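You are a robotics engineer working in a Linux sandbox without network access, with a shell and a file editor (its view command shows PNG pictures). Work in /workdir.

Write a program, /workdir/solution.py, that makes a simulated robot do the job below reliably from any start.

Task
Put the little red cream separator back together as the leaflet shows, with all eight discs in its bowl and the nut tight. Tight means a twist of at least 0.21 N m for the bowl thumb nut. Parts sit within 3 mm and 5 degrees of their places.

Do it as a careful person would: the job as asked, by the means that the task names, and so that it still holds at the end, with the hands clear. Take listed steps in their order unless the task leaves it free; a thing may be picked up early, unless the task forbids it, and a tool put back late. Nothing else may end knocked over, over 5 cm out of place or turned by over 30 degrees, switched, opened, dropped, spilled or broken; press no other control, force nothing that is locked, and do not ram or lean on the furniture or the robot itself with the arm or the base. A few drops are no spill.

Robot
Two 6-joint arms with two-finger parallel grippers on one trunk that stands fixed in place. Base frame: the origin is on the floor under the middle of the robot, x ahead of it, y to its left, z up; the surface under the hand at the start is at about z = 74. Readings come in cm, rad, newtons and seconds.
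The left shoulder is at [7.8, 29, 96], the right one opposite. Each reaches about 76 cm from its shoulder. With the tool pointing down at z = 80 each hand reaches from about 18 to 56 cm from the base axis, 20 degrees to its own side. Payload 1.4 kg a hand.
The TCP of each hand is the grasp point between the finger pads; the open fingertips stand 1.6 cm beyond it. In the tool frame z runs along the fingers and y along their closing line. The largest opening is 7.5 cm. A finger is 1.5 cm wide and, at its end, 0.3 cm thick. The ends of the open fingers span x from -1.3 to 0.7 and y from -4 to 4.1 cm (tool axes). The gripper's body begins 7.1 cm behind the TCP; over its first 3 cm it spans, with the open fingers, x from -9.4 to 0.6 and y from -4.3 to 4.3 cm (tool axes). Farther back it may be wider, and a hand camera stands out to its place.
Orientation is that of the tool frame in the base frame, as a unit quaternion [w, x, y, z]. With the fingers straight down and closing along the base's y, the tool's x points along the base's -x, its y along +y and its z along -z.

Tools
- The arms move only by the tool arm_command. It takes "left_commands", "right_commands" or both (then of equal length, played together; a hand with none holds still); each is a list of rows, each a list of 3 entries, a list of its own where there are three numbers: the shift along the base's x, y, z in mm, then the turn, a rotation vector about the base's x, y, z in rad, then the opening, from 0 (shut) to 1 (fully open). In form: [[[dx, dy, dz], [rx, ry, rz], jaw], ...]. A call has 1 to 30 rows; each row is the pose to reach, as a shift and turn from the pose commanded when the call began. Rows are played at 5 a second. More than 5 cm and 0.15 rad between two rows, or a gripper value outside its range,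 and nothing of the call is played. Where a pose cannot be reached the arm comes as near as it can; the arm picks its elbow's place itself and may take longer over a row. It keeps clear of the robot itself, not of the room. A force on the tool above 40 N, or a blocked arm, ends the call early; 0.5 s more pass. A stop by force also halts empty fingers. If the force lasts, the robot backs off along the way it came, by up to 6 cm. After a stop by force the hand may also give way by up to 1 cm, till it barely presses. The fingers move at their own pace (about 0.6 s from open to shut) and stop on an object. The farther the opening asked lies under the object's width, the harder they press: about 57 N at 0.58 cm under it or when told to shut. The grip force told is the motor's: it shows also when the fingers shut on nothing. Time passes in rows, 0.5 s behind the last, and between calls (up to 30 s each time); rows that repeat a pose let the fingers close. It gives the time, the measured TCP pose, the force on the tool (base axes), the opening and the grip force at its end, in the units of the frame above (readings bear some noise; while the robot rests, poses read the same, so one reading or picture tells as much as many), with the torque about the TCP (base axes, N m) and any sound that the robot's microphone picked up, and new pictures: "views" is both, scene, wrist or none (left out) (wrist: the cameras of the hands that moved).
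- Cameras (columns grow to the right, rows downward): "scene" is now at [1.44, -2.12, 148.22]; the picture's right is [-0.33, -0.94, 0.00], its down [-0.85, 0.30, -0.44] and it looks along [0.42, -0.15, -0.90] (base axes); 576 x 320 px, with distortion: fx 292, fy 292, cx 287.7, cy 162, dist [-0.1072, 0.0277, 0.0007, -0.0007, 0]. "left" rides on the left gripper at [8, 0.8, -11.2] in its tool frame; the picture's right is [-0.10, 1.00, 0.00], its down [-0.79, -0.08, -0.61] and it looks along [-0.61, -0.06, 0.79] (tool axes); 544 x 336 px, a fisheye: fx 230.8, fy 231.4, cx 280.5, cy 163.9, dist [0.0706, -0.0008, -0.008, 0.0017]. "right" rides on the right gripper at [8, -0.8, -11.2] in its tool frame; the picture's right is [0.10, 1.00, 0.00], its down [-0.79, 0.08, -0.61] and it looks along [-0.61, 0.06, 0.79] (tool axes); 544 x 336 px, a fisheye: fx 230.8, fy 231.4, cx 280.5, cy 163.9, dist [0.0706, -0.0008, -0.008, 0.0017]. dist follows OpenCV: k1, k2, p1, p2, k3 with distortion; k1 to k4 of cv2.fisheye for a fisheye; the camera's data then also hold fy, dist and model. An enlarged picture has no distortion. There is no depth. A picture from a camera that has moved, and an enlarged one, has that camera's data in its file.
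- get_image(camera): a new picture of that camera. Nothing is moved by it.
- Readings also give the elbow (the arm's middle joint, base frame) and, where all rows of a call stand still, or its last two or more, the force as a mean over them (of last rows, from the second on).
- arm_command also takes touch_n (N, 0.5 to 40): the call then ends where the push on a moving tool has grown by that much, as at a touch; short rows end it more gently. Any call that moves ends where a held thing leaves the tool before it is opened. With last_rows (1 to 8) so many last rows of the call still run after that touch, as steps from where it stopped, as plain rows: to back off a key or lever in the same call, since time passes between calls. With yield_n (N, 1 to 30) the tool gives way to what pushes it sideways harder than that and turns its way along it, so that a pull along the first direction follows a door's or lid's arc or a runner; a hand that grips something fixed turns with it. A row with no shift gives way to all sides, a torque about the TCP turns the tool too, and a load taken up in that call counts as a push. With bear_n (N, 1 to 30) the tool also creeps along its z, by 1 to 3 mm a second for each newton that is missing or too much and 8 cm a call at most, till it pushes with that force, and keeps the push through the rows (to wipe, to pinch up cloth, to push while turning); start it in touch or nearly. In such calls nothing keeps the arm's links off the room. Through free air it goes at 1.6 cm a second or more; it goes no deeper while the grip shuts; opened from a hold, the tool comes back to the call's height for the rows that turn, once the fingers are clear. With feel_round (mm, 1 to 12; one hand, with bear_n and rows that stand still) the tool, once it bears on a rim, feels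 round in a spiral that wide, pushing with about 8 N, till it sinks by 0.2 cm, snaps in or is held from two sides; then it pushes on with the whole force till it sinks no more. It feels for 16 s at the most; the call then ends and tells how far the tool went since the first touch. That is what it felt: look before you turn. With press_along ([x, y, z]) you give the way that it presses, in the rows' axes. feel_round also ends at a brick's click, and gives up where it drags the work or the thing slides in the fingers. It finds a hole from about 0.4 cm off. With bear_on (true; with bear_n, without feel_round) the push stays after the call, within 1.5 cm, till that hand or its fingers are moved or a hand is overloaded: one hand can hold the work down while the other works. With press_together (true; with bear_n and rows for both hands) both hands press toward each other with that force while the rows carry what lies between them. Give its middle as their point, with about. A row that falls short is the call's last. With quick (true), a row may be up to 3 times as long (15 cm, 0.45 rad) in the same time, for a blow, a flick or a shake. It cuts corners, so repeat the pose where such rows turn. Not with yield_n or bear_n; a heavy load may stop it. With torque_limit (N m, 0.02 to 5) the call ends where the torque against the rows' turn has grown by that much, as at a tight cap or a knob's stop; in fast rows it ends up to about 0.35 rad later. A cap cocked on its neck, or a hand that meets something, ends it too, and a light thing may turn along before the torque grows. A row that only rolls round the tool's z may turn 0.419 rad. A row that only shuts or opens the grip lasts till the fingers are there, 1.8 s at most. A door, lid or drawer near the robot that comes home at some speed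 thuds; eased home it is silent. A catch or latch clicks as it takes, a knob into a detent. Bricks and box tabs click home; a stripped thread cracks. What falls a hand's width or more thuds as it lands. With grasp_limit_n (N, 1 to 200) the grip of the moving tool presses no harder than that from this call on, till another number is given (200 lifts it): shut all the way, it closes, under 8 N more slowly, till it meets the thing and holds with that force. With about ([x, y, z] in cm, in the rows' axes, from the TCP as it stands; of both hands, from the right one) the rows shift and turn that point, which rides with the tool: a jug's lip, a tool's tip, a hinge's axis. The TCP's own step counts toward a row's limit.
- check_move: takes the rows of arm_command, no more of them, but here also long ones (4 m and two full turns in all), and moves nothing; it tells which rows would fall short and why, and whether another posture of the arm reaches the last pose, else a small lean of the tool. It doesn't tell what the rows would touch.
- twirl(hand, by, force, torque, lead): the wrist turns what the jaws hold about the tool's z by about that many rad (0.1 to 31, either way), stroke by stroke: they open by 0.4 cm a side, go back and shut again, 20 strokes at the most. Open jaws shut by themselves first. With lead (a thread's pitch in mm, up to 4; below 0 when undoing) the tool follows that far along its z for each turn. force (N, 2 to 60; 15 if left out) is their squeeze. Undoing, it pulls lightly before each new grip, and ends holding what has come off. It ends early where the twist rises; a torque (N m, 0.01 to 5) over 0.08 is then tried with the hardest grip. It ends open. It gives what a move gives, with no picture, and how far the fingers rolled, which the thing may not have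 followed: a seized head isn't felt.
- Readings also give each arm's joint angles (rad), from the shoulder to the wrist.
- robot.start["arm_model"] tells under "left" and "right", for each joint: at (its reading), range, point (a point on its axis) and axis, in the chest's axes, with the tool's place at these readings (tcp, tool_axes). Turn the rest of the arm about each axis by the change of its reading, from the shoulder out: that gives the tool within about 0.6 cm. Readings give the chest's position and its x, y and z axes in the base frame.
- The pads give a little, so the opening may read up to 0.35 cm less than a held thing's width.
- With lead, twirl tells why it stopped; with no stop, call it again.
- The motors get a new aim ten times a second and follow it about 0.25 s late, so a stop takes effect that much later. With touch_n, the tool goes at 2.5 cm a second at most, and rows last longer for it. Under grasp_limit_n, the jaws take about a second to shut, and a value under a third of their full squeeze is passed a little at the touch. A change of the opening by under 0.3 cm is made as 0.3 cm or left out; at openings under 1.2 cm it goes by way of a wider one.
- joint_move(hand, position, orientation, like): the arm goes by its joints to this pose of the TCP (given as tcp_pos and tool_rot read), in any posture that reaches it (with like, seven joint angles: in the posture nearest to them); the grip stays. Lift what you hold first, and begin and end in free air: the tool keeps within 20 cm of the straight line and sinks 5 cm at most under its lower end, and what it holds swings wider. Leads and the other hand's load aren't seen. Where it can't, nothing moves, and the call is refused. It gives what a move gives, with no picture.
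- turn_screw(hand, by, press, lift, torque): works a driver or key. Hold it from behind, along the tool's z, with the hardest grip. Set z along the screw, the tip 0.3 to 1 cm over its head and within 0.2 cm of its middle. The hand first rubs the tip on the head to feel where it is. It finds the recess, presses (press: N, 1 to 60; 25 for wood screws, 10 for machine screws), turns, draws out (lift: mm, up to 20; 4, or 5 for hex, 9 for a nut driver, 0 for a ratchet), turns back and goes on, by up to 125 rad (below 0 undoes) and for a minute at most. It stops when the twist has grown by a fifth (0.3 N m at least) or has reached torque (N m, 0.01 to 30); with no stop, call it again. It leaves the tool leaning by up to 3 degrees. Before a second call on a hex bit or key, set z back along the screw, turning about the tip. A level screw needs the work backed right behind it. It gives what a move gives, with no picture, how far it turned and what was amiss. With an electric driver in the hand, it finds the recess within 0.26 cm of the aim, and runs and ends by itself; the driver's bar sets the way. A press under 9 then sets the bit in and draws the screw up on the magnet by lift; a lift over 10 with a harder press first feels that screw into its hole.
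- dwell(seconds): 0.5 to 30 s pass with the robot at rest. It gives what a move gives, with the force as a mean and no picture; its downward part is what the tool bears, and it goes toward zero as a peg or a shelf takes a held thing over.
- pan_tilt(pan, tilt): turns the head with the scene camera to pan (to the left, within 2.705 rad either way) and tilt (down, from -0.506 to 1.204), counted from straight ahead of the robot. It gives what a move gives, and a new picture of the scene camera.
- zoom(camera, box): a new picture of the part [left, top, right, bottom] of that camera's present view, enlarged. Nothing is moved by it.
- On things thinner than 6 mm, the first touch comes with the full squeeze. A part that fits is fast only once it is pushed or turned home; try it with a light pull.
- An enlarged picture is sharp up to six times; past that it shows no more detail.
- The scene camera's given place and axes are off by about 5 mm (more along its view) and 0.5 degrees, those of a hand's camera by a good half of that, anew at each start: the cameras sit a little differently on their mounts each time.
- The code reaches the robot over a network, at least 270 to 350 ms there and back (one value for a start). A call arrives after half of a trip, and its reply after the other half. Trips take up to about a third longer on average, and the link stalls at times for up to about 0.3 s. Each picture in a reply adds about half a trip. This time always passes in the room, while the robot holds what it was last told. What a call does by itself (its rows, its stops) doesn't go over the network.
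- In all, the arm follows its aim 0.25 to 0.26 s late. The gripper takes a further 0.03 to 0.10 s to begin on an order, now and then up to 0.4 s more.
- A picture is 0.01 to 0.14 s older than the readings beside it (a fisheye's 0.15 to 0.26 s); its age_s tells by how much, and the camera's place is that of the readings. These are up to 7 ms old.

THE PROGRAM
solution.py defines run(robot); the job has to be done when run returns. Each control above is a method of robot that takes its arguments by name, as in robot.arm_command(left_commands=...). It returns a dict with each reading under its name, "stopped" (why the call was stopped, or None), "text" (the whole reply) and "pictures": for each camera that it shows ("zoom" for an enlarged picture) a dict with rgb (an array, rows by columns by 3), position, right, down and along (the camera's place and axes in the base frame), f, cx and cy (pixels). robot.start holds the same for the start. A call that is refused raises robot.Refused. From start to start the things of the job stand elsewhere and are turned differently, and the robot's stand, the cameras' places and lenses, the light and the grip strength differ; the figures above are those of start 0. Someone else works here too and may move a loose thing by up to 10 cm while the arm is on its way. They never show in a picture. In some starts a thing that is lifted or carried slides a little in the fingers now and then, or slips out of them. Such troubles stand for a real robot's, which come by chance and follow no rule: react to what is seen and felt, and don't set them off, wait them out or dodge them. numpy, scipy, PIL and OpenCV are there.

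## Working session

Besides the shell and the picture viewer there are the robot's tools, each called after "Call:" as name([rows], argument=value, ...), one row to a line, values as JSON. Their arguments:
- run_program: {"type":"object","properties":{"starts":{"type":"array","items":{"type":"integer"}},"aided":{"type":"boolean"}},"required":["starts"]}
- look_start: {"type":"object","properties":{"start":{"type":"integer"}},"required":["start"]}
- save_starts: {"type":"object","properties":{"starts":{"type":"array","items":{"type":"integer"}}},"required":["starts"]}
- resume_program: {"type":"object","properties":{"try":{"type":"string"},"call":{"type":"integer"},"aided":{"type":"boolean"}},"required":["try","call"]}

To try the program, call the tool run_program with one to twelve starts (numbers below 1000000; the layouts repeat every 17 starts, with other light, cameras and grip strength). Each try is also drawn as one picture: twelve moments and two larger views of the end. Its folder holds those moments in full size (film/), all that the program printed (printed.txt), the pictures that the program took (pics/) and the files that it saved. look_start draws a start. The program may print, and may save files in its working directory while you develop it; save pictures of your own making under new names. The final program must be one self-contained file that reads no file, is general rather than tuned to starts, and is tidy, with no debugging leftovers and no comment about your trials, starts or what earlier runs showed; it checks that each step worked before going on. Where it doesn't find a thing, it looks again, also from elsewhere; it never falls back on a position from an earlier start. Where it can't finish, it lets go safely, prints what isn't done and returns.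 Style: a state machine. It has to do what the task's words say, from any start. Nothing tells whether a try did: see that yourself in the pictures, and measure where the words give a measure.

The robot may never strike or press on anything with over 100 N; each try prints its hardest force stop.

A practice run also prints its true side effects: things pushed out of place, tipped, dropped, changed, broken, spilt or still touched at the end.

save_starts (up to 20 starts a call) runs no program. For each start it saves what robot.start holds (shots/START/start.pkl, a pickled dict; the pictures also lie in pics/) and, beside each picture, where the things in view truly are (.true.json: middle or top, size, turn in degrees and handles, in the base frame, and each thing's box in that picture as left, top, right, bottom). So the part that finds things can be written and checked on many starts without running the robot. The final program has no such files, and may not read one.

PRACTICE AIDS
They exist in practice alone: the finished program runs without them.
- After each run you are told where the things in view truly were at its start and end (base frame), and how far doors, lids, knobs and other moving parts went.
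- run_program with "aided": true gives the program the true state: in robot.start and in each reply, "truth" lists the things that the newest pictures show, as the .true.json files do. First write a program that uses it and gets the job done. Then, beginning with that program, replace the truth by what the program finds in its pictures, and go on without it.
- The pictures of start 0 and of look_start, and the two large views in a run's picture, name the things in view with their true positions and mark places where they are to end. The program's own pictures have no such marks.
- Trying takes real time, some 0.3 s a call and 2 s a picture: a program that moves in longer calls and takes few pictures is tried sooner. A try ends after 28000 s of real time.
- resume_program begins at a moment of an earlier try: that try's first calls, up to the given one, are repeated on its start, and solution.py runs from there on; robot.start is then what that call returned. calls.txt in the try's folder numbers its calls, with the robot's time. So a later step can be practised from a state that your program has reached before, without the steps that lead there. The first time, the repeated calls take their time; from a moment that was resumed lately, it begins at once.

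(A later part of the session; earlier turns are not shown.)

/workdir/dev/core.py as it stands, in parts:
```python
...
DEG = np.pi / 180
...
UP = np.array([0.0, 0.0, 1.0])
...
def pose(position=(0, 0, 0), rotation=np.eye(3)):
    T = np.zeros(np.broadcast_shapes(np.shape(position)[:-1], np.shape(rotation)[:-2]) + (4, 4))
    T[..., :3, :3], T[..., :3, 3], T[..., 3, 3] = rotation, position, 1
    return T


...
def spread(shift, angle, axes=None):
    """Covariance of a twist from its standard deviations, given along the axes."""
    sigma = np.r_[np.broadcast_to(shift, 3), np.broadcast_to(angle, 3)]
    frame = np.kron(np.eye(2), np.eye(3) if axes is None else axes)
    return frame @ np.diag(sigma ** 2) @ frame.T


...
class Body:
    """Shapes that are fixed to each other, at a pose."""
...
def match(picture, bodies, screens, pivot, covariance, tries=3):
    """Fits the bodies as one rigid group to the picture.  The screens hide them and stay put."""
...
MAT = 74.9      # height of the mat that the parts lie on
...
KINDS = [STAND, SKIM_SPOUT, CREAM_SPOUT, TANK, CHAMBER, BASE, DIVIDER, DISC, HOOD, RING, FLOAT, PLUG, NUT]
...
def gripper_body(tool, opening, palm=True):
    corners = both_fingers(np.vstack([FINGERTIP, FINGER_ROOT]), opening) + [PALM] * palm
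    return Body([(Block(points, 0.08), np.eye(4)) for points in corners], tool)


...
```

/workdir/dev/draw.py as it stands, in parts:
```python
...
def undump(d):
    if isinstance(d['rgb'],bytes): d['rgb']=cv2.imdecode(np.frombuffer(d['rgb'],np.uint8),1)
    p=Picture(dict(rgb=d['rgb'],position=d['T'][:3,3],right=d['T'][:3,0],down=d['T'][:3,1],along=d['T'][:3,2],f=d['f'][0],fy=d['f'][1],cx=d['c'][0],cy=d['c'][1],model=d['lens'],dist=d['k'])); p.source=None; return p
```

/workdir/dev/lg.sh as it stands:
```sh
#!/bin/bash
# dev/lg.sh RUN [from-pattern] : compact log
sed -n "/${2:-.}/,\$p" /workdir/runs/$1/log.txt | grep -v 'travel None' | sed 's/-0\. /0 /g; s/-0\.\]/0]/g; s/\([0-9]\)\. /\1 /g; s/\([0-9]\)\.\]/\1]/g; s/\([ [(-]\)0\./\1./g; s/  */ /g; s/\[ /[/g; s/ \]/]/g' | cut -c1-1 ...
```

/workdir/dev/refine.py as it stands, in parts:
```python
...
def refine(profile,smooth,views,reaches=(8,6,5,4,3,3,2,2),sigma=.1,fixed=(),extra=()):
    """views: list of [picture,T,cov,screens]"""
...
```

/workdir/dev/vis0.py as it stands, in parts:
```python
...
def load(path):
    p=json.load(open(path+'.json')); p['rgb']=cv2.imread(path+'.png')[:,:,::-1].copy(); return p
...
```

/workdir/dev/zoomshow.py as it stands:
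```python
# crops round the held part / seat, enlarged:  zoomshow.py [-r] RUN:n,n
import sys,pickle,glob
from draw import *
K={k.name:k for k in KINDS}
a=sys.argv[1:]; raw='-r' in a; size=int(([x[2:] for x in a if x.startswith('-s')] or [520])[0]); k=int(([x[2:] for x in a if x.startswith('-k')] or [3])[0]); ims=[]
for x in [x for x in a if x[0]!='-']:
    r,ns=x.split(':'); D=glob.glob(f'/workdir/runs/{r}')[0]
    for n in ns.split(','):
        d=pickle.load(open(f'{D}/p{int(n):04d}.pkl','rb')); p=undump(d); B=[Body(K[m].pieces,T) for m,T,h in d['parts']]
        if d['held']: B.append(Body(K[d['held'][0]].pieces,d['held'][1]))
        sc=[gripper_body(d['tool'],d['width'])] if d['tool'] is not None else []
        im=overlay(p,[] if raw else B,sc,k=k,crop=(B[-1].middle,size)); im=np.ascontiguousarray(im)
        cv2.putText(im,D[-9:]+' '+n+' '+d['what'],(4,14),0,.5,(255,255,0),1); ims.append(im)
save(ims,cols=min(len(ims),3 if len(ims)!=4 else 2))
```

```bash
cd /workdir; sed -n 1,338p dev/src/a_geometry.py
```

```text
"""Puts the little cream separator together as its leaflet shows.

All parts are solids of revolution.  Their outlines are fitted to the edges in the pictures: the
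scene camera maps the table, and the hand cameras calibrate the arms, measure each part before it
is gripped, while it is held and after it is seated.  Lengths are in cm, poses are 4 x 4 matrices
in the base frame.
"""
import contextlib
import itertools
from dataclasses import dataclass, replace

import cv2
import numpy as np
from scipy.spatial import ConvexHull
from scipy.spatial.transform import Rotation

DEG = np.pi / 180
TURN = 2 * np.pi
UP = np.array([0.0, 0.0, 1.0])


# ---------------------------------------------------------------- rigid motions

def pose(position=(0, 0, 0), rotation=np.eye(3)):
    T = np.zeros(np.broadcast_shapes(np.shape(position)[:-1], np.shape(rotation)[:-2]) + (4, 4))
    T[..., :3, :3], T[..., :3, 3], T[..., 3, 3] = rotation, position, 1
    return T


def turn(vector):
    return Rotation.from_rotvec(vector).as_matrix()


def rotation_vector(R):
    return Rotation.from_matrix(R).as_rotvec()


def orthonormal(axes):
    """The rotation whose columns come nearest to the three axes."""
    u, _, v = np.linalg.svd(np.array(axes, float).T)
    return u @ v


def inverse(T):
    return np.linalg.inv(T)


def apply(T, points):
    return np.asarray(points) @ T[:3, :3].T + T[:3, 3]


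def apply_all(poses, points):
    """Each of an array of poses applied to all the points."""
    return points @ poses[:, :3, :3].transpose(0, 2, 1) + poses[:, None, :3, 3]


def raised(T, height):
    """The pose moved straight up."""
    return pose(UP * height) @ T


def backed(tool, distance):
    """The tool's pose drawn back along its fingers."""
    return tool @ pose(UP * -distance)


def spin(angle):
    return pose(rotation=turn(np.multiply.outer(angle, UP)))


def motion(twist, pivot):
    """The rigid motion that turns about the pivot by twist[3:] and then shifts by twist[:3]."""
    R = turn(twist[3:])
    return pose(pivot + twist[:3] - pivot @ R.T, R)


def twist_of(D, pivot):
    return np.r_[apply(D, pivot) - pivot, rotation_vector(D[:3, :3])]


def twist_to(T, goal):
    """Shift and turn that lead from one pose to another."""
    return twist_of(goal @ inverse(T), T[:3, 3])


def sizes(twist):
    """The level shift, the upright shift and the turn of a twist."""
    return np.array([np.linalg.norm(twist[:2]), abs(twist[2]), np.linalg.norm(twist[3:])])


def level_distance(a, b):
    return np.linalg.norm((a - b)[..., :2], axis=-1)


def unit(v):
    return v / (np.linalg.norm(v, axis=-1, keepdims=True) + 1e-12)


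def wrap(angle):
    return (angle + np.pi) % (2 * np.pi) - np.pi


def swing(a, b):
    """The smallest rotation that takes direction a to direction b."""
    axis = np.cross(a, b)
    return turn(unit(axis) * np.arctan2(np.linalg.norm(axis), a @ b))


def angle_between(a, b):
    return np.arctan2(np.linalg.norm(np.cross(a, b)), a @ b)


def yaw_of(T):
    return np.arctan2(T[1, 0] - T[0, 1], T[0, 0] + T[1, 1])


def carried(offset):
    """Turns a twist about one point into the same twist about the point at this offset from it."""
    matrix = np.eye(6)
    matrix[:3, 3:] = np.cross(np.eye(3), offset).T
    return matrix


def spread(shift, angle, axes=None):
    """Covariance of a twist from its standard deviations, given along the axes."""
    sigma = np.r_[np.broadcast_to(shift, 3), np.broadcast_to(angle, 3)]
    frame = np.kron(np.eye(2), np.eye(3) if axes is None else axes)
    return frame @ np.diag(sigma ** 2) @ frame.T


# ---------------------------------------------------------------- shapes

class Lathe:
    """A solid of revolution about z.  Its profile runs counter-clockwise in the (r, z) plane."""

    def __init__(self, profile, smooth=()):
        self.start = np.array(profile, float)
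        self.end = np.roll(self.start, -1, 0)
        self.length = np.linalg.norm(self.end - self.start, axis=1)
        self.along = unit(self.end - self.start)
        self.normal = self.along[:, ::-1] * [1, -1]
        self.radius, self.height = self.start.max(0)
        self.middle = UP * self.height / 2
        corners = unit(self.normal + np.roll(self.normal, 1, 0))
        circles = []
        for i, (corner, outward) in enumerate(zip(self.start, corners)):
            if corner[0] > 0 and i not in smooth:
                count = int(np.clip(corner[0] * 24, 24, 96))
                angles = (np.arange(count) + 0.5) * 2 * np.pi / count
                circles.append((self.revolve(corner, angles), self.revolve((1, 0), angles + np.pi / 2),
                                self.revolve(outward, angles)))
        self.circles = [np.concatenate(column) for column in zip(*circles)]

    @staticmethod
    def revolve(rz, angle):
        r, z = np.asarray(rz, float).T
        return np.stack(np.broadcast_arrays(r * np.cos(angle), r * np.sin(angle), z), -1)

    def outline(self, eye):
        """Points and tangents of the creases and silhouettes that are seen from the eye."""
        pieces = [self.circles]
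        distance, azimuth = np.hypot(eye[0], eye[1]) + 1e-9, np.arctan2(eye[1], eye[0])
        for start, along, normal, length in zip(self.start, self.along, self.normal, self.length):
            if normal[0] < 0.05 or length < 0.25:
                continue
            cosine = (normal[0] * start[0] + normal[1] * (start[1] - eye[2])) / (normal[0] * distance)
            if abs(cosine) < 0.98:
                count = int(length / 0.2)
                rz = start + np.outer((np.arange(count) + 0.5) * length / count, along)
                for side in (-1, 1):
                    angles = np.full(count, azimuth + side * np.arccos(cosine))
                    pieces.append([self.revolve(v, angles) for v in (rz, along, normal)])
        points, tangents, outward = [np.concatenate(column) for column in zip(*pieces)]
        seen = ~self.hides(points + 0.012 * outward, eye)
        return points[seen], tangents[seen]

    def surface(self, eye):
        """Points spread evenly over the faces that are seen from the eye."""
        area = np.cumsum(self.length * (self.start[:, 0] + self.end[:, 0]))
        k = np.arange(240)
        face = np.searchsorted(area, (k + 0.5) / len(k) * area[-1])
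        rz = self.start[face] + (self.end - self.start)[face] * (0.25 + 0.5 * (k * 0.7549 % 1))[:, None]
        points = self.revolve(rz + 0.012 * self.normal[face], k * 2.39996)
        return points[~self.hides(points, eye)]

    def hides(self, points, eye):
        """Tells for each point whether the solid lies between it and the eye."""
        ray = eye - points
        z, dz = points[:, 2:], ray[:, 2:] + 1e-9
        pp, pd, dd = [(a[:, :2] * b[:, :2]).sum(1, keepdims=True)
                      for a, b in ((points, points), (points, ray), (ray, ray))]
        low, high = np.minimum(self.start, self.end), np.maximum(self.start, self.end)
        flat = low[:, 1] == high[:, 1]
        t = (low[flat, 1] - z) / dz
        r2 = pp + 2 * t * pd + t * t * dd
        hit = ((t > 0) & (t < 1) & (r2 >= low[flat, 0] ** 2) & (r2 <= high[flat, 0] ** 2)).any(1)
        cone = ~flat & (high[:, 0] > 0)
        slope = self.along[cone, 0] / self.along[cone, 1]
        r, dr = self.start[cone, 0] + slope * (z - self.start[cone, 1]), slope * dz
        a, b = dd - dr * dr + 1e-12, pd - r * dr
        square = b * b - a * (pp - r * r)
        root = np.sqrt(np.maximum(square, 0))
        for t in ((root - b) / a, (-root - b) / a):
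            level = z + t * dz
            hit |= ((square > 0) & (t > 0) & (t < 1) & (level >= low[cone, 1]) & (level <= high[cone, 1])).any(1)
        return hit

    def distance(self, points):
        """Distance of the points from the solid, negative inside; only a lower bound where it is large."""
        rz = np.stack([np.hypot(points[..., 0], points[..., 1]), points[..., 2]], -1)
        distance = np.maximum(rz[..., 0] - self.radius, np.abs(rz[..., 1] - self.height / 2) - self.height / 2)
        near = distance < 6
        faces = self.start[:, 0] + self.end[:, 0] > 0
        way, along, length = rz[near][:, None] - self.start[faces], self.along[faces], self.length[faces]
        gaps = np.linalg.norm(way - np.clip((way * along).sum(2), 0, length)[..., None] * along, axis=2)
        level = (way[..., 1] > 0) != (way[..., 1] > length * along[:, 1])
        crossings = level & ((way * self.normal[faces]).sum(2) * along[:, 1] < 0)
        distance[near] = gaps.min(1) * (1 - 2 * (crossings.sum(1) % 2))
        return distance


class Wire:
    """Straight edges that hide nothing."""

    def __init__(self, corners, step=0.6):
        points, tangents = [], []
        for a, b in zip(np.array(corners[:-1], float), np.array(corners[1:], float)):
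            count = max(1, int(np.linalg.norm(b - a) / step))
            points.append(a + np.outer((np.arange(count) + 0.5) / count, b - a))
            tangents.append(np.tile(unit(b - a), (count, 1)))
        self.points, self.tangents = np.concatenate(points), np.concatenate(tangents)

    def outline(self, eye):
        return self.points, self.tangents

    def hides(self, points, eye):
        return np.zeros(len(points), bool)

    def distance(self, points):
        return np.full(points.shape[:-1], np.inf)


class Block:
    """A convex solid without an outline."""

    def __init__(self, corners, margin=0.0):
        self.planes = ConvexHull(corners).equations - [0, 0, 0, margin]

    def hides(self, points, eye):
        height = points @ self.planes[:, :3].T + self.planes[:, 3]
        rate = (eye - points) @ self.planes[:, :3].T + 1e-12
        t = -height / rate
        return np.where(rate < 0, t, 0).max(1).clip(0) < np.where(rate > 0, t, 1).min(1).clip(None, 1)

    def distance(self, points):
        return (points @ self.planes[:, :3].T + self.planes[:, 3]).max(-1)


class Body:
    """Shapes that are fixed to each other, at a pose."""

    def __init__(self, pieces, T):
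        self.pieces, self.T = pieces, T

    @property
    def position(self):
        return self.T[:3, 3]

    @property
    def axis(self):
        return self.T[:3, 2]

    @property
    def lean(self):
        return angle_between(self.axis, UP)

    @property
    def top(self):
        return self.points()[:, 2].max()

    @property
    def bottom(self):
        return self.points()[:, 2].min()

    def points(self):
        """Points round the body's creases."""
        return np.concatenate([apply(frame, shape.circles[0][::5]) for shape, frame, _ in self.placed()
                               if isinstance(shape, Lathe)])

    @property
    def middle(self):
        shape, offset = self.pieces[0]
        return apply(self.T @ offset, shape.middle)

    def placed(self):
        for shape, offset in self.pieces:
            frame = self.T @ offset
            yield shape, frame, inverse(frame)

    def outline(self, eye):
        points, tangents = [], []
        for k, (shape, frame, back) in enumerate(self.placed()):
            p, t = shape.outline(apply(back, eye))
            p, t = apply(frame, p), t @ frame[:3, :3].T
            seen = ~Body(self.pieces[:k] + self.pieces[k + 1:], self.T).hides(p, eye)
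            points.append(p[seen])
            tangents.append(t[seen])
        return np.concatenate(points), np.concatenate(tangents)

    def surface(self, eye):
        shape, frame, back = next(self.placed())
        return apply(frame, shape.surface(apply(back, eye)))

    def hides(self, points, eye):
        hit = np.zeros(len(points), bool)
        for shape, _, back in self.placed():
            local, origin = apply(back, points), apply(back, eye)
            near = np.ones(len(points), bool)
            if isinstance(shape, Lathe):
                miss = np.linalg.norm(np.cross(shape.middle - origin, unit(local - origin)), axis=1)
                near = miss < np.hypot(shape.radius, shape.height / 2)
            if near.any():
                hit[near] |= shape.hides(local[near], origin)
        return hit

    def distance(self, points):
        return np.min([shape.distance(apply(back, points)) for shape, _, back in self.placed()], 0)

    def distance_from_above(self, points):
        """Like distance, but the space under the body's widest level counts as taken."""
        rim = self.points()
        reach = level_distance(rim, self.position)
        return self.distance(np.maximum(points, [-np.inf, -np.inf, rim[reach > reach.max() - 0.3, 2].mean()]))


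def solid(shape):
    return [(shape, np.eye(4))]
```

```bash
cd /workdir/dev; python3 zoomshow.py -s560 -k4 032_start72:283,285 032_start84:328,335 2>&1 | tail -2; ls /workdir/runs/032_start84/p033*.pkl; cat draw.py
```

```text
/workdir/runs/032_start84/p0330.pkl
/workdir/runs/032_start84/p0335.pkl
from core import *
def overlay(pic,bodies,screens=(),k=2,crop=None,gamma=.8):
    im=cv2.resize((255*(pic.rgb/255.)**gamma).astype(np.uint8),None,fx=k,fy=k,interpolation=cv2.INTER_CUBIC)
    P,T=visible_outline(pic,list(bodies),list(screens))
    if len(P):
        u,n=pic.trace(P,T); off,s=pic.edges(u,n,2)
        for (x,y),o,w in zip((u+.5)*k-.5,off,s):
            im[int(round(y)):int(round(y))+1+(k>2),int(round(x)):int(round(x))+1+(k>2)]=(0,255,0) if w*np.exp(-.5*(o/.9)**2)>.4 else (255,0,255)
    if crop is not None:
        c=(pic.project(crop[0])*k).astype(int); h=crop[1]//2; im=np.pad(im,((h,h),(h,h),(0,0)))[c[1]:c[1]+2*h,c[0]:c[0]+2*h]
    return im
def save(ims,cols=3,name='/workdir/dev/out/a.png'):
    h=max(i.shape[0] for i in ims); w=max(i.shape[1] for i in ims)
    ims=[np.pad(i,((0,h-i.shape[0]),(0,w-i.shape[1]),(0,0))) for i in ims]; ims+=[ims[0]*0]*(-len(ims)%cols)
    cv2.imwrite(name,np.vstack([np.hstack(ims[i:i+cols]) for i in range(0,len(ims),cols)])[:,:,::-1])
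def undump(d):
    if isinstance(d['rgb'],bytes): d['rgb']=cv2.imdecode(np.frombuffer(d['rgb'],np.uint8),1)
    p=Picture(dict(rgb=d['rgb'],position=d['T'][:3,3],right=d['T'][:3,0],down=d['T'][:3,1],along=d['T'][:3,2],f=d['f'][0],fy=d['f'][1],cx=d['c'][0],cy=d['c'][1],model=d['lens'],dist=d['k'])); p.source=None; return p
```

View /workdir/dev/out/a.png

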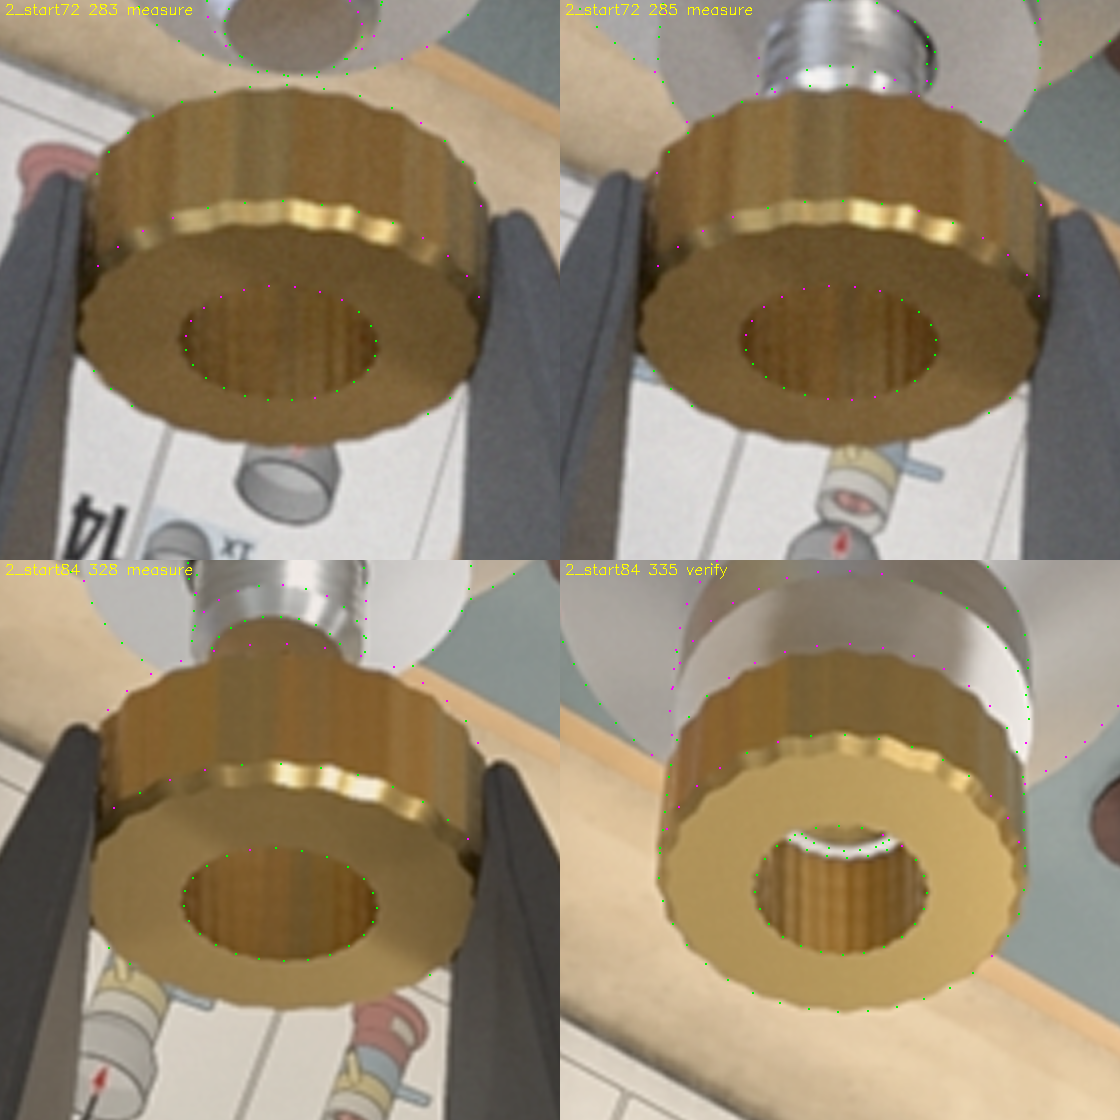

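```bash
cd /workdir; grep -l -r 'thumb nut' --include=*.json . 2>/dev/null | head -3; python3 - <<'E'
import glob,pickle
seen=0
for f in sorted(glob.glob('runs/031_start54/p*.pkl')+glob.glob('runs/029_start3[45]/p*.pkl')):
    t=pickle.load(open(f,'rb')).get('truth')
    if not t: continue
    if isinstance(t,dict): t=sum([v if isinstance(v,list) else [v] for v in t.values()],[])
    for x in t:
        if isinstance(x,dict) and 'nut' in x.get('name',''):
            print(f,x); seen+=1
    if seen>4: break
E
cat dev/refine.py
```

```text
import sys,pickle; sys.path.insert(0,'dev')
from draw import *
np.set_printoptions(precision=2,suppress=True,linewidth=170)
def refine(profile,smooth,views,reaches=(8,6,5,4,3,3,2,2),sigma=.1,fixed=(),extra=()):
    """views: list of [picture,T,cov,screens]"""
    V=np.array(profile,float); V0=V.copy(); n=len(V); tw=[np.zeros(6) for _ in views]
    for L in reaches:
        sh=Lathe(V,smooth); H=np.eye(2*n)/sigma**2; b=-(V-V0).ravel()/sigma**2; back=[]; sup=np.zeros(n); tot=np.zeros(n)+1e-6; S=[]
        for i in range(n):
            if V0[i,0]==0: H[2*i,2*i]+=1e8
        for i,c in fixed: H[2*i+c,2*i+c]+=1e8
        for (pic,T,cov,scr),t in zip(views,tw):
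            piv=apply(T,sh.middle); Tn=motion(t,piv)@T; P,Tg=visible_outline(pic,[Body(solid(sh),Tn)],list(scr)+[Body([e],Tn) for e in extra])
            if len(P)<20: back.append(None); continue
            u,nn=pic.trace(P,Tg); off,w=pic.edges(u,nn,L); agree=w*np.exp(-.5*(off/.9)**2); S.append(agree.mean()); w=w/(1+(off/max(.8,L/2.5))**2)**2/(1+len(P)/100)
            Jp=np.einsum('ni,nij->nj',nn,pixel_rates(pic,P,piv+t[:3])); Q=apply(inverse(Tn),P); rz=np.c_[np.hypot(Q[:,0],Q[:,1]),Q[:,2]]
            s=np.clip(((rz[:,None]-sh.start)*sh.along).sum(2),0,sh.length); d=np.linalg.norm(rz[:,None]-sh.start-s[...,None]*sh.along,axis=2); i0=d.argmin(1); k=np.arange(len(P)); f=s[k,i0]/sh.length[i0]; i1=(i0+1)%n
            gr=(Jp[:,:3]*(unit(Q*[1,1,0])@Tn[:3,:3].T)).sum(1); gz=Jp[:,:3]@Tn[:3,2]; J=np.zeros((len(P),2*n))
            J[k,2*i0]+=gr*(1-f);J[k,2*i0+1]+=gz*(1-f);J[k,2*i1]+=gr*f;J[k,2*i1+1]+=gz*f
            vi=np.where(f<.01,i0,np.where(f>.99,i1,-1)); np.add.at(sup,vi[vi>=0],agree[vi>=0]); np.add.at(tot,vi[vi>=0],1)
            pr=np.linalg.inv(cov); A=np.linalg.inv((Jp.T*w)@Jp+pr); B=(Jp.T*w)@J; c=Jp.T@(w*off)-pr@t
            H+=(J.T*w)@J-B.T@A@B; b+=J.T@(w*off)-B.T@A@c; back.append((A,B,c))
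        dv=np.linalg.solve(H,b); V=V+dv.reshape(-1,2); V[V0[:,0]==0,0]=0
        for j,x in enumerate(back):
            if x: tw[j]=tw[j]+x[0]@(x[2]-x[1]@dv)
    print(' '.join(f'({r:.2f},{z:.2f}|{s/t:.1f}/{t:.0f})' for (r,z),s,t in zip(V,sup,tot))); print('  support',np.array(S))
    return V,[motion(t,apply(v[1],sh.middle))@v[1] for v,t in zip(views,tw)]
```

```bash
cd /workdir/dev; cat > t58.py <<'E'
# refine the nut's profile on logged pictures
import glob,re
from refine import *
K={k.name:k for k in KINDS}
def nums(s): return np.array([float(x) for x in re.findall(r'-?\d+\.?\d*',s)])
def collect():
    views=[]
    for f in sorted(glob.glob('/workdir/runs/032_*/log.txt')+glob.glob('/workdir/runs/029_*/log.txt')):
        D=f[:-8]; on=False; first=False
        for l in open(f):
            if l.startswith('== step'): on='thumb nut' in l and 'lean 0' in l; first=True
            if l.startswith('-> brace') : on=False
            m=re.match(r'\s+\[(\d+) \d+s\] (approach|measure|verify) (.*)',l)
            if not(on and m): continue
            d=pickle.load(open(f'{D}/p{int(m[1]):04d}.pkl','rb')); p=undump(d); B=[Body(K[n].pieces,T) for n,T,h in d['parts'] if n!='thumb nut']
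            sc=[gripper_body(d['tool'],d['width'])]
            if m[2]=='approach':
                T=[T for n,T,h in d['parts'] if n=='thumb nut'][0]
                if abs(T[2,3]-MAT)>.2: continue
                T=pose((*T[:2,3],MAT)); cov=spread([.3,.3,.04],[.3*DEG,.3*DEG,.001]); sc+=[b for b in B if np.linalg.norm(b.middle-T[:3,3])<12]
            elif m[2]=='measure':
                if not first: continue
                first=False; tw=nums(m[3].split(') ')[-1])[:6]; T=d['held'][1].copy(); T[:3,3]-=tw[:3]; cov=spread([.1,.1,.15],[1*DEG,1*DEG,.001])
            else:
                if not m[3].startswith('0.') : continue
                base=[T for n,T,h in d['parts'] if n=='bowl base'][0]; T=base@pose(UP*9.7); cov=spread([.03,.03,.1],[.5*DEG,.5*DEG,.001])
            views.append(([p,T,cov,sc],m[2],D[-11:]+':'+m[1]))
    return views
if __name__=='__main__':
    V=collect(); print(len(V),[sum(v[1]==k for v in V) for k in('approach','measure','verify')])
    for prof,sm in (([(0.72,0),(1.45,0),(1.54,.1),(1.54,1.1),(1.45,1.2),(0.72,1.2)],(1,)),([(0.72,0),(1.5,0),(1.5,1.1),(1.42,1.2),(0.72,1.2)],()),([(0.72,0),(1.42,0),(1.5,.1),(1.5,1.1),(1.42,1.2),(0.72,1.2)],())):
        P,T=refine(prof,sm,[v[0] for v in V],fixed=[(0,1),(1,1)])
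        for k in('approach','measure','verify'):
            d=np.array([t[:3,3]-v[0][1][:3,3] for t,v in zip(T,V) if v[1]==k]); print(k,d.mean(0),d.std(0))
E
OMP_NUM_THREADS=2 python3 t58.py
```

```text
41 [18, 13, 10]
(0.74,-0.00|0.6/133) (1.45,0.00|0.0/0) (1.55,0.10|0.6/701) (1.55,1.09|0.7/1169) (1.45,1.20|0.7/1309) (0.72,1.20|0.9/984)
  support [0.73 0.76 0.63 0.79 0.7  0.08 0.75 0.82 0.77 0.74 0.74 0.65 0.65 0.75 0.7  0.76 0.74 0.79 0.74 0.74 0.82 0.73 0.79 0.71 0.7  0.68 0.64 0.78 0.79 0.68 0.71 0.79 0.73
 0.7  0.65 0.74 0.69 0.78 0.73 0.73 0.75]
approach [0.02 0.01 0.  ] [0.03 0.01 0.01]
measure [ 0.02  0.   -0.03] [0.03 0.01 0.03]
verify [-0. -0.  0.] [0.   0.01 0.01]
(0.67,-0.00|0.6/149) (1.55,0.00|0.6/700) (1.56,1.01|0.7/1148) (1.45,1.12|0.7/1304) (0.73,1.12|0.9/984)
  support [0.73 0.75 0.63 0.78 0.69 0.07 0.75 0.81 0.77 0.74 0.73 0.65 0.65 0.73 0.7  0.75 0.75 0.79 0.73 0.72 0.81 0.73 0.79 0.72 0.68 0.68 0.64 0.79 0.79 0.67 0.7  0.79 0.73
 0.7  0.65 0.74 0.67 0.78 0.73 0.72 0.76]
approach [0.09 0.02 0.01] [0.03 0.03 0.01]
measure [0.05 0.01 0.03] [0.03 0.03 0.03]
verify [0.01 0.   0.07] [0.   0.01 0.01]
(0.73,-0.00|0.6/135) (1.47,0.00|0.7/202) (1.55,0.09|0.6/700) (1.55,1.08|0.7/1141) (1.45,1.18|0.7/1309) (0.72,1.18|0.9/984)
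  support [0.73 0.75 0.63 0.79 0.69 0.07 0.75 0.81 0.78 0.74 0.74 0.64 0.67 0.75 0.7  0.76 0.74 0.78 0.73 0.75 0.76 0.72 0.8  0.71 0.7  0.69 0.64 0.77 0.79 0.67 0.7  0.8  0.73
 0.68 0.65 0.75 0.69 0.78 0.73 0.71 0.75]
approach [0.04 0.01 0.  ] [0.03 0.01 0.01]
measure [ 0.03  0.01 -0.02] [0.03 0.02 0.03]
verify [-0.   -0.    0.01] [0.   0.01 0.01]
```

```bash
cd /workdir
dev/lg.sh 032_start69 'step 12' | grep -v 'room\|tower\|closed\|twist' | sed -n '12,200p' | cut -c1-150
```

```text
 [241 577s] brace right 88.00
 [245 588s] calibrate right True 1
 [247 592s] calibrate right True 2
 [249 599s] hover fit(.41/96 [-.55 -.28 -.14] [-.4 1.4 -.2]) fit(.12/122 [-.92 -.13 -.43] [.1 1.2 0])
 [249 599s] setback can't be tightened, for the bowl is not seen
-> brace
 [251 607s] brace right 88.00
 [254 616s] hover fit(.35/123 [-.06 .12 .58] [.5 .3 .1]) fit(.80/77 [.23 1.35 -.51] [.7 1.4 .2])
 [256 619s] hover fit(.79/73 [.16 .13 .16] [.7 .4 .5]) fit(.68/105 [.07 -.11 -.05] [.2 .1 .5])
 [259 626s] at grip [-.05 .06 -.01] [.3 .1 .1]
 [261 630s] descend [.19 .13 -.11] [1.5 -1.5 .1] F[-4 -4 5] g26
 [261 630s] stroke left 9 25.00
-> reach_nut
 [263 636s] verify .60 .00 [.03 -.12 .13] [.2 .5 0]
 [263 636s] turns .00 -.13
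-> screw
 BLOCKED Blocked() settle lead [-.03 -.19 -.02] [-.1 -.1 0]
-> back_off
 [265 643s] setback can't be reached
-> brace
 [272 661s] brace right 88.00
 [274 664s] hover fit(.90/89 [.03 .12 .07] [-.2 .1 .1]) fit(.72/139 [.15 0 -.05] [-.1 0 -.3])
 [276 666s] hover fit(.80/68 [-.07 .05 0] [-.1 .2 0]) fit(.76/104 [.1 .02 -.01] [-.1 -.1 -.2])
 [278 671s] at grip [.02 .07 .07] [-.1 0 -.2]
 [280 675s] descend [.16 .16 -.08] [1.1 -1.5 -.2] F[-2 -1 4] g26
 [280 675s] stroke left 9 30.00
-> reach_nut
 [282 682s] verify .66 .00 [-.05 0 -.12] [.2 -.8 0]
 [282 682s] turns .00 .12
-> screw
-> reach_nut
 [335 825s] verify .73 .00 [-.05 -.01 -.26] [-.3 .3 0]
 [335 825s] turns 2.00 .26
-> screw
-> reach_nut
 [387 974s] verify .67 .00 [-.03 -.04 -.49] [.1 .3 0]
 [387 974s] turns 4.00 .49
-> screw
-> reach_nut
 [439 1116s] verify .62 .00 [.01 -.03 -.68] [.5 .7 0]
 [439 1116s] turns 6.00 .68
-> screw
 [443] STOP stopped in row 16 (left hand): the torque grew by the amount asked; the commanded pose is now the measured one
-> reach_nut
 [447 1140s] verify .68 .00 [0 -.05 -.75] [.9 .4 0]
 [447 1140s] turns 6.22 .75
-> tighten
 [451] STOP stopped in row 3 (left hand): the torque grew by the amount asked; the commanded pose is now the measured one
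 [457] STOP stopped in row 3 (left hand): the torque grew by the amount asked; the commanded pose is now the measured one
== step 13 skim milk spout right cost 8.4 tilt 30 at [37.88 -16.03 74.9] lean 0
 BLOCKED Blocked() travel lead [0 0 0] [0 0 0]right hand out of reach, approached as far as the arm can: row 25 (row 25: joint 4 at its end (1 is at t
-> back_off
 [466 1182s] setback can't be reached
== step 13 skim milk spout right cost 10.3 tilt 30 at [37.88 -16.03 74.9] lean 0
 [471 1190s] approach fit(.74/507 [.15 -.03 .66] [-.2 .7 -.7])
 [474 1196s] descend [-.05 -.12 -.17] [-.1 .2 -.2] F[-5 -1 2] g0
 [475 1199s] at grip [.03 -.04 -.12] [0 0 -.2]
 [477 1203s] lifted .61 F[-1 0 -2] g33
 BLOCKED Blocked() travel lead [0 0 0] [0 0 0]right hand out of reach, approached as far as the arm can: row 21 (row 21: joint 4 at its end (1 is at t
-> back_off
 [478 1208s] setback can't be reached
 [481 1215s] measure fit(.66/360 [-.05 .01 .01] [.4 .2 -.8]) [0 .02 .03] [.4 .2 -.8]
 [483 1220s] measure fit(.69/330 [-.05 0 -.01] [0 0 -.2]) [-.03 -.01 -.01] [0 0 -.2]
 [486 1228s] aim .23 1.18 [.12 -.02 .14] [.3 -.2 -.2]
 [487 1230s] descend -.50 [.06 .09 .03] [-.2 0 .1] F[2 2 2] g33
 [490 1235s] verify .78 .00 [.01 .06 .01] [-.1 .3 -.3]
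== step 14 cream spout right cost 1.9 tilt 30 at [49.94 -15.92 74.9] lean 0
 [492 1240s] approach fit(.82/534 [.27 .05 .05] [-.1 0 .2])
 [494 1244s] descend [-.06 -.08 .02] [.1 -.1 .2] F[1 1 1] g0
 [494 1244s] at grip [-.06 -.08 .02] [.1 -.1 .2]
 [496 1248s] lifted .58 F[1 1 -2] g33
 [498 1252s] measure fit(.73/405 [-.09 -.03 -.16] [1.2 -1.3 .2]) [-.04 .03 -.05] [1.2 -1.3 .2]
 [500 1256s] measure fit(.76/392 [.02 0 -.02] [.1 -.2 .3]) [0 0 -.01] [.1 -.2 .3]
 [503 1265s] aim .11 .43 [.1 .1 .54] [.2 -.3 .3]
 [504 1267s] descend -.50 [.06 0 -.08] [0 -.1 -.1] F[2 1 0] g31
 [507 1272s] verify .81 .00 [.05 .07 .01] [-.2 .1 -.7]
== step 15 float chamber right cost 1.8 tilt 30 at [34.22 -43.79 74.9] lean 0
 [509 1278s] approach fit(.73/425 [.29 0 .21] [4.3 -3.7 0])
 [511 1283s] descend [-.09 .02 -.03] [0 -.1 -.2] F[2 -1 0] g0
 [511 1283s] at grip [-.09 .02 -.03] [0 -.1 -.2]
 [513 1288s] lifted .58 F[0 1 -3] g34
 [515 1294s] measure fit(.71/314 [-.11 -.11 -.16] [-1.2 -1.1 -.3]) [-.06 -.2 -.03] [-1.2 -1.1 -.3]
 [517 1296s] measure fit(.69/314 [0 0 -.01] [0 0 0]) [0 0 -.01] [0 0 0]
 [520 1308s] aim .17 .53 [.09 -.18 .06] [-.2 -.1 0]
 [521 1310s] descend -.50 [.03 .05 -.03] [0 -.4 0] F[3 2 3] g33
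 [524 1315s] verify .74 .00 [.05 .11 .02] [-.1 -.2 0]
== step 16 float right cost 1.4 tilt 35 at [60.42 -13.76 74.9] lean 0
 [527 1324s] approach fit(.66/145 [.13 .09 -.21] [-.1 .5 0])
 [529 1328s] descend [-.04 -.03 -.16] [-.1 .2 .1] F[-1 0 1] g0
 [529 1328s] at grip [-.04 -.03 -.16] [-.1 .2 .1]
 [531 1332s] lifted 1.30 F[2 1 -1] g12
 [535 1339s] measure fit(.54/119 [-.01 -.03 -.03] [.7 -1.2 0]) [.03 -.01 -.03] [.7 -1.2 0]
 [537 1342s] measure fit(.65/118 [.02 .02 -.02] [.3 .2 0]) [.01 .03 -.02] [.3 .2 0]
 [538 1346s] aim .54 .30 [.07 -.03 .18] [.2 -.3 0]
 [539 1346s] measure fit(.60/119 [-.01 0 .01] [.1 -.1 0]) [-.01 0 .01] [.1 -.1 0]
 [540 1350s] aim .11 .28 [.04 -.03 .01] [-.2 0 0]
 [541 1352s] descend .30 [-.03 .02 .45] [.1 -.1 0] F[3 2 1] g13
 [542 1353s] descend -.50 [.12 .12 -.05] [.4 -.5 0] F[3 1 3] g12
 [545 1358s] verify .75 .00 [.02 .13 .05] [-.6 1 0]
== step 17 tank right cost .2 tilt 40 at [55.02 -45.26 75.74] lean 12
 [547 1365s] approach fit(.47/313 [.31 -.8 -.49] [0 .2 -.4])
 [549 1369s] descend [.03 -.17 -.03] [.1 -.1 .1] F[0 0 2] g0
 [550 1371s] at grip [.04 -.05 .01] [0 -.3 .2]
 [552 1375s] lifted .40 F[-5 3 -1] g55 L[.83 -.21 1.37] [-1 -2.6 .2]
 [554 1381s] measure fit(.74/244 [-.17 -.11 -.33] [.8 -1.1 .7]) [-.09 -.04 -.29] [.8 -1.1 .7]
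 [556 1384s] measure fit(.76/242 [.01 -.03 .01] [0 0 .2]) [-.01 -.04 0] [0 0 .2]
 [559 1402s] aim .40 .77 [.31 -.11 -.59] [-.5 0 0]
 [562 1404s] measure fit(.78/242 [.01 -.03 .02] [0 0 .1]) [0 -.04 .01] [0 0 .1]
 [565 1422s] aim .42 .54 [.42 .25 -.27] [.2 0 0]
 [566 1422s] measure fit(.77/243 [0 -.02 .01] [-.1 .1 .1]) [-.02 -.04 .01] [-.1 .1 .1]
 [569 1440s] aim .58 .38 [.37 .19 .04] [.1 -.4 0]
 [570 1443s] descend -.50 [.57 .46 .54] [1.1 -1.8 0] F[8 4 6] g55
 [570 1443s] setback does not go onto its seat
 [572 1446s] measure fit(.81/244 [0 -.02 .01] [0 0 .1]) [-.01 -.03 .01] [0 0 .1]
 BLOCKED Blocked() settle lead [.45 .33 -.35] [.7 -.5 .2]
-> back_off
 [574 1458s] setback can't be reached
 [579 1465s] measure fit(.80/244 [0 0 0] [0 .1 0]) [-.01 0 .01] [0 .1 0]
 [581 1467s] measure fit(.80/243 [0 -.01 .01] [0 0 0]) [0 -.01 .01] [0 0 0]
 [584 1486s] aim .25 1.68 [-.51 -.21 -1.54] [-1.2 2.3 0]
 [585 1488s] descend -.50 [.35 .12 .57] [.3 -1.4 0] F[-6 -4 1] g55
 [585 1488s] setback does not go onto its seat
 [587 1491s] measure fit(.82/243 [0 0 0] [0 .1 0]) [-.02 0 0] [0 .1 0]
 [590 1508s] aim .57 .20 [-.13 -.08 -1.47] [-.8 1.5 0]
 [593 1510s] measure fit(.78/243 [0 0 0] [-.1 0 0]) [-.01 -.02 -.02] [-.1 0 0]
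 [596 1526s] aim .10 1.14 [.44 .31 .78] [.9 -1.2 0]
 [597 1529s] descend -.50 [-.06 -.03 .04] [-.1 -.1 0] F[2 0 2] g55
 [602 1537s] verify .43 .30 [-.3 -.2 -.15] [.9 -1 0]
 [606 1541s] verify .74 .00 [.23 .04 .52] [.1 .1 0]
 [606 1541s] setback does not sit right
== step 17 tank right cost .5 tilt 45 at [50.82 -.55 95.45] lean 0
 [610 1546s] approach fit(.78/289 [-.44 -.34 -.49] [0 -.2 0])
 [613 1555s] descend [.04 .01 -.03] [0 0 .1] F[2 1 1] g0
 [613 1555s] at grip [.04 .01 -.03] [0 0 .1]
 [615 1558s] lifted .32 F[2 2 -1] g55 L[.13 .17 .75] [.6 -1.3 .3]
 [616 1558s] measure fit(.66/246 [-.31 -.12 -.1] [-.2 .3 1]) [-.46 -.19 -.11] [-.2 .3 1]
 [619 1569s] aim 1.17 .76 [.06 .08 0] [.2 -.1 0]
 [620 1569s] measure fit(.67/244 [-.01 -.02 .01] [-.2 -.1 .2]) [-.01 -.06 -.02] [-.2 -.1 .2]
 [623 1579s] aim .14 .30 [.21 -.06 .1] [-.2 -.2 0]
 [624 1581s] descend -.50 [.13 .21 .5] [1.1 -1.3 0] F[2 2 1] g55
 [624 1581s] setback does not go onto its seat
 [626 1583s] measure fit(.63/244 [.02 -.01 0] [.1 0 .1]) [0 -.01 .01] [.1 0 .1]
 [628 1590s] aim .18 .93 [-.05 .08 -.02] [.3 0 0]
 [629 1592s] descend -.50 [.15 .12 .56] [.8 -1.5 0] F[7 3 4] g55
 [629 1592s] setback does not go onto its seat
 [631 1595s] measure fit(.65/244 [0 -.02 .01] [.1 -.1 .1]) [0 -.02 .01] [.1 -.1 .1]
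 [634 1605s] aim .02 .77 [.01 .08 -.04] [.2 -.1 0]
 [635 1608s] descend -.50 [.26 .13 .52] [1 -1.6 0] F[2 0 2] g55
 [635 1608s] setback does not go onto its seat
 [637 1610s] measure fit(.66/243 [0 -.02 .02] [-.1 -.1 .1]) [0 -.03 .01] [-.1 -.1 .1]
 [639 1617s] aim .09 .75 [-.04 -.04 .14] [-.1 -.1 0]
 [640 1619s] descend -.50 [.22 .21 .56] [.9 -1.6 0] F[4 2 2] g55
 [640 1619s] setback does not go onto its seat
 [642 1622s] measure fit(.69/243 [.01 -.01 .01] [0 0 .1]) [0 -.02 0] [0 0 .1]
 [643 1626s] aim .06 .60 [.12 .14 .31] [.7 -.7 0]
 [644 1628s] descend -.50 [.31 .15 .61] [.8 -1.4 0] F[8 4 5] g55
 [644 1628s] setback does not go onto its seat
 [646 1631s] measure fit(.68/243 [.01 -.02 .01] [.1 -.1 .1]) [.01 -.01 .01] [.1 -.1 .1]
 [649 1641s] aim .08 .72 [.07 .07 -.04] [.3 -.4 0]
 [650 1644s] descend -.50 [.21 .22 .54] [1.2 -1.7 0] F[7 3 4] g55
 [650 1644s] setback does not go onto its seat
 [652 1646s] measure fit(.71/243 [0 -.03 .01] [.2 -.2 .2]) [0 0 .03] [.2 -.2 .2]
 [654 1653s] aim .57 1.23 [-.02 0 .1] [.1 -.1 0]
 [655 1653s] measure fit(.74/243 [0 0 0] [-.4 .1 0]) [-.01 -.05 -.04] [-.4 .1 0]
 [658 1663s] aim .07 .53 [-.06 -.1 -.11] [-.2 .4 0]
 [659 1665s] descend -.50 [.2 .3 .71] [1.3 -1.2 0] F[7 3 4] g55
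 [659 1665s] setback does not go onto its seat
 [661 1668s] measure fit(.72/243 [0 .01 -.02] [.1 .1 0]) [0 .02 0] [.1 .1 0]
 [664 1678s] aim .33 .74 [.15 .04 -.06] [0 0 0]
 [665 1680s] descend -.50 [-.06 .02 .08] [.2 -.5 0] F[-7 -4 -4] g55
 [668 1685s] verify .74 .00 [-.05 -.05 .11] [.2 -.3 0]
== step 18 plug right cost 2.3 tilt 55 at [60.61 -23.3 74.9] lean 0
 [670 1691s] approach fit(.86/95 [.15 .21 .11] [.2 .1 0])
 [672 1695s] descend [0 -.03 -.22] [0 .1 -.2] F[0 0 1] g0
 [673 1697s] at grip [.03 -.07 .07] [-.2 -.2 .2]
 [675 1701s] lifted 2.09 F[8 2 -2] g28
 [677 1708s] measure fit(.84/120 [.09 .04 -.01] [1.2 -.4 0]) [.16 .23 -.01] [1.2 -.4 0]
 [679 1713s] measure fit(.88/120 [.01 .01 0] [0 0 0]) [.01 .01 0] [0 0 0]
 [681 1720s] aim .39 .56 [.01 0 .2] [.1 -.1 0]
 [682 1722s] descend 1.20 [.05 .06 1.41] [.3 -.5 0] F[4 2 2] g27
 [683 1724s] descend -.50 [.08 .05 -.08] [.2 -.8 0] F[7 6 4] g27
 [686 1730s] verify .57 .30 [-.01 .02 -.18] [.5 -.4 0]
-> finish
done
```

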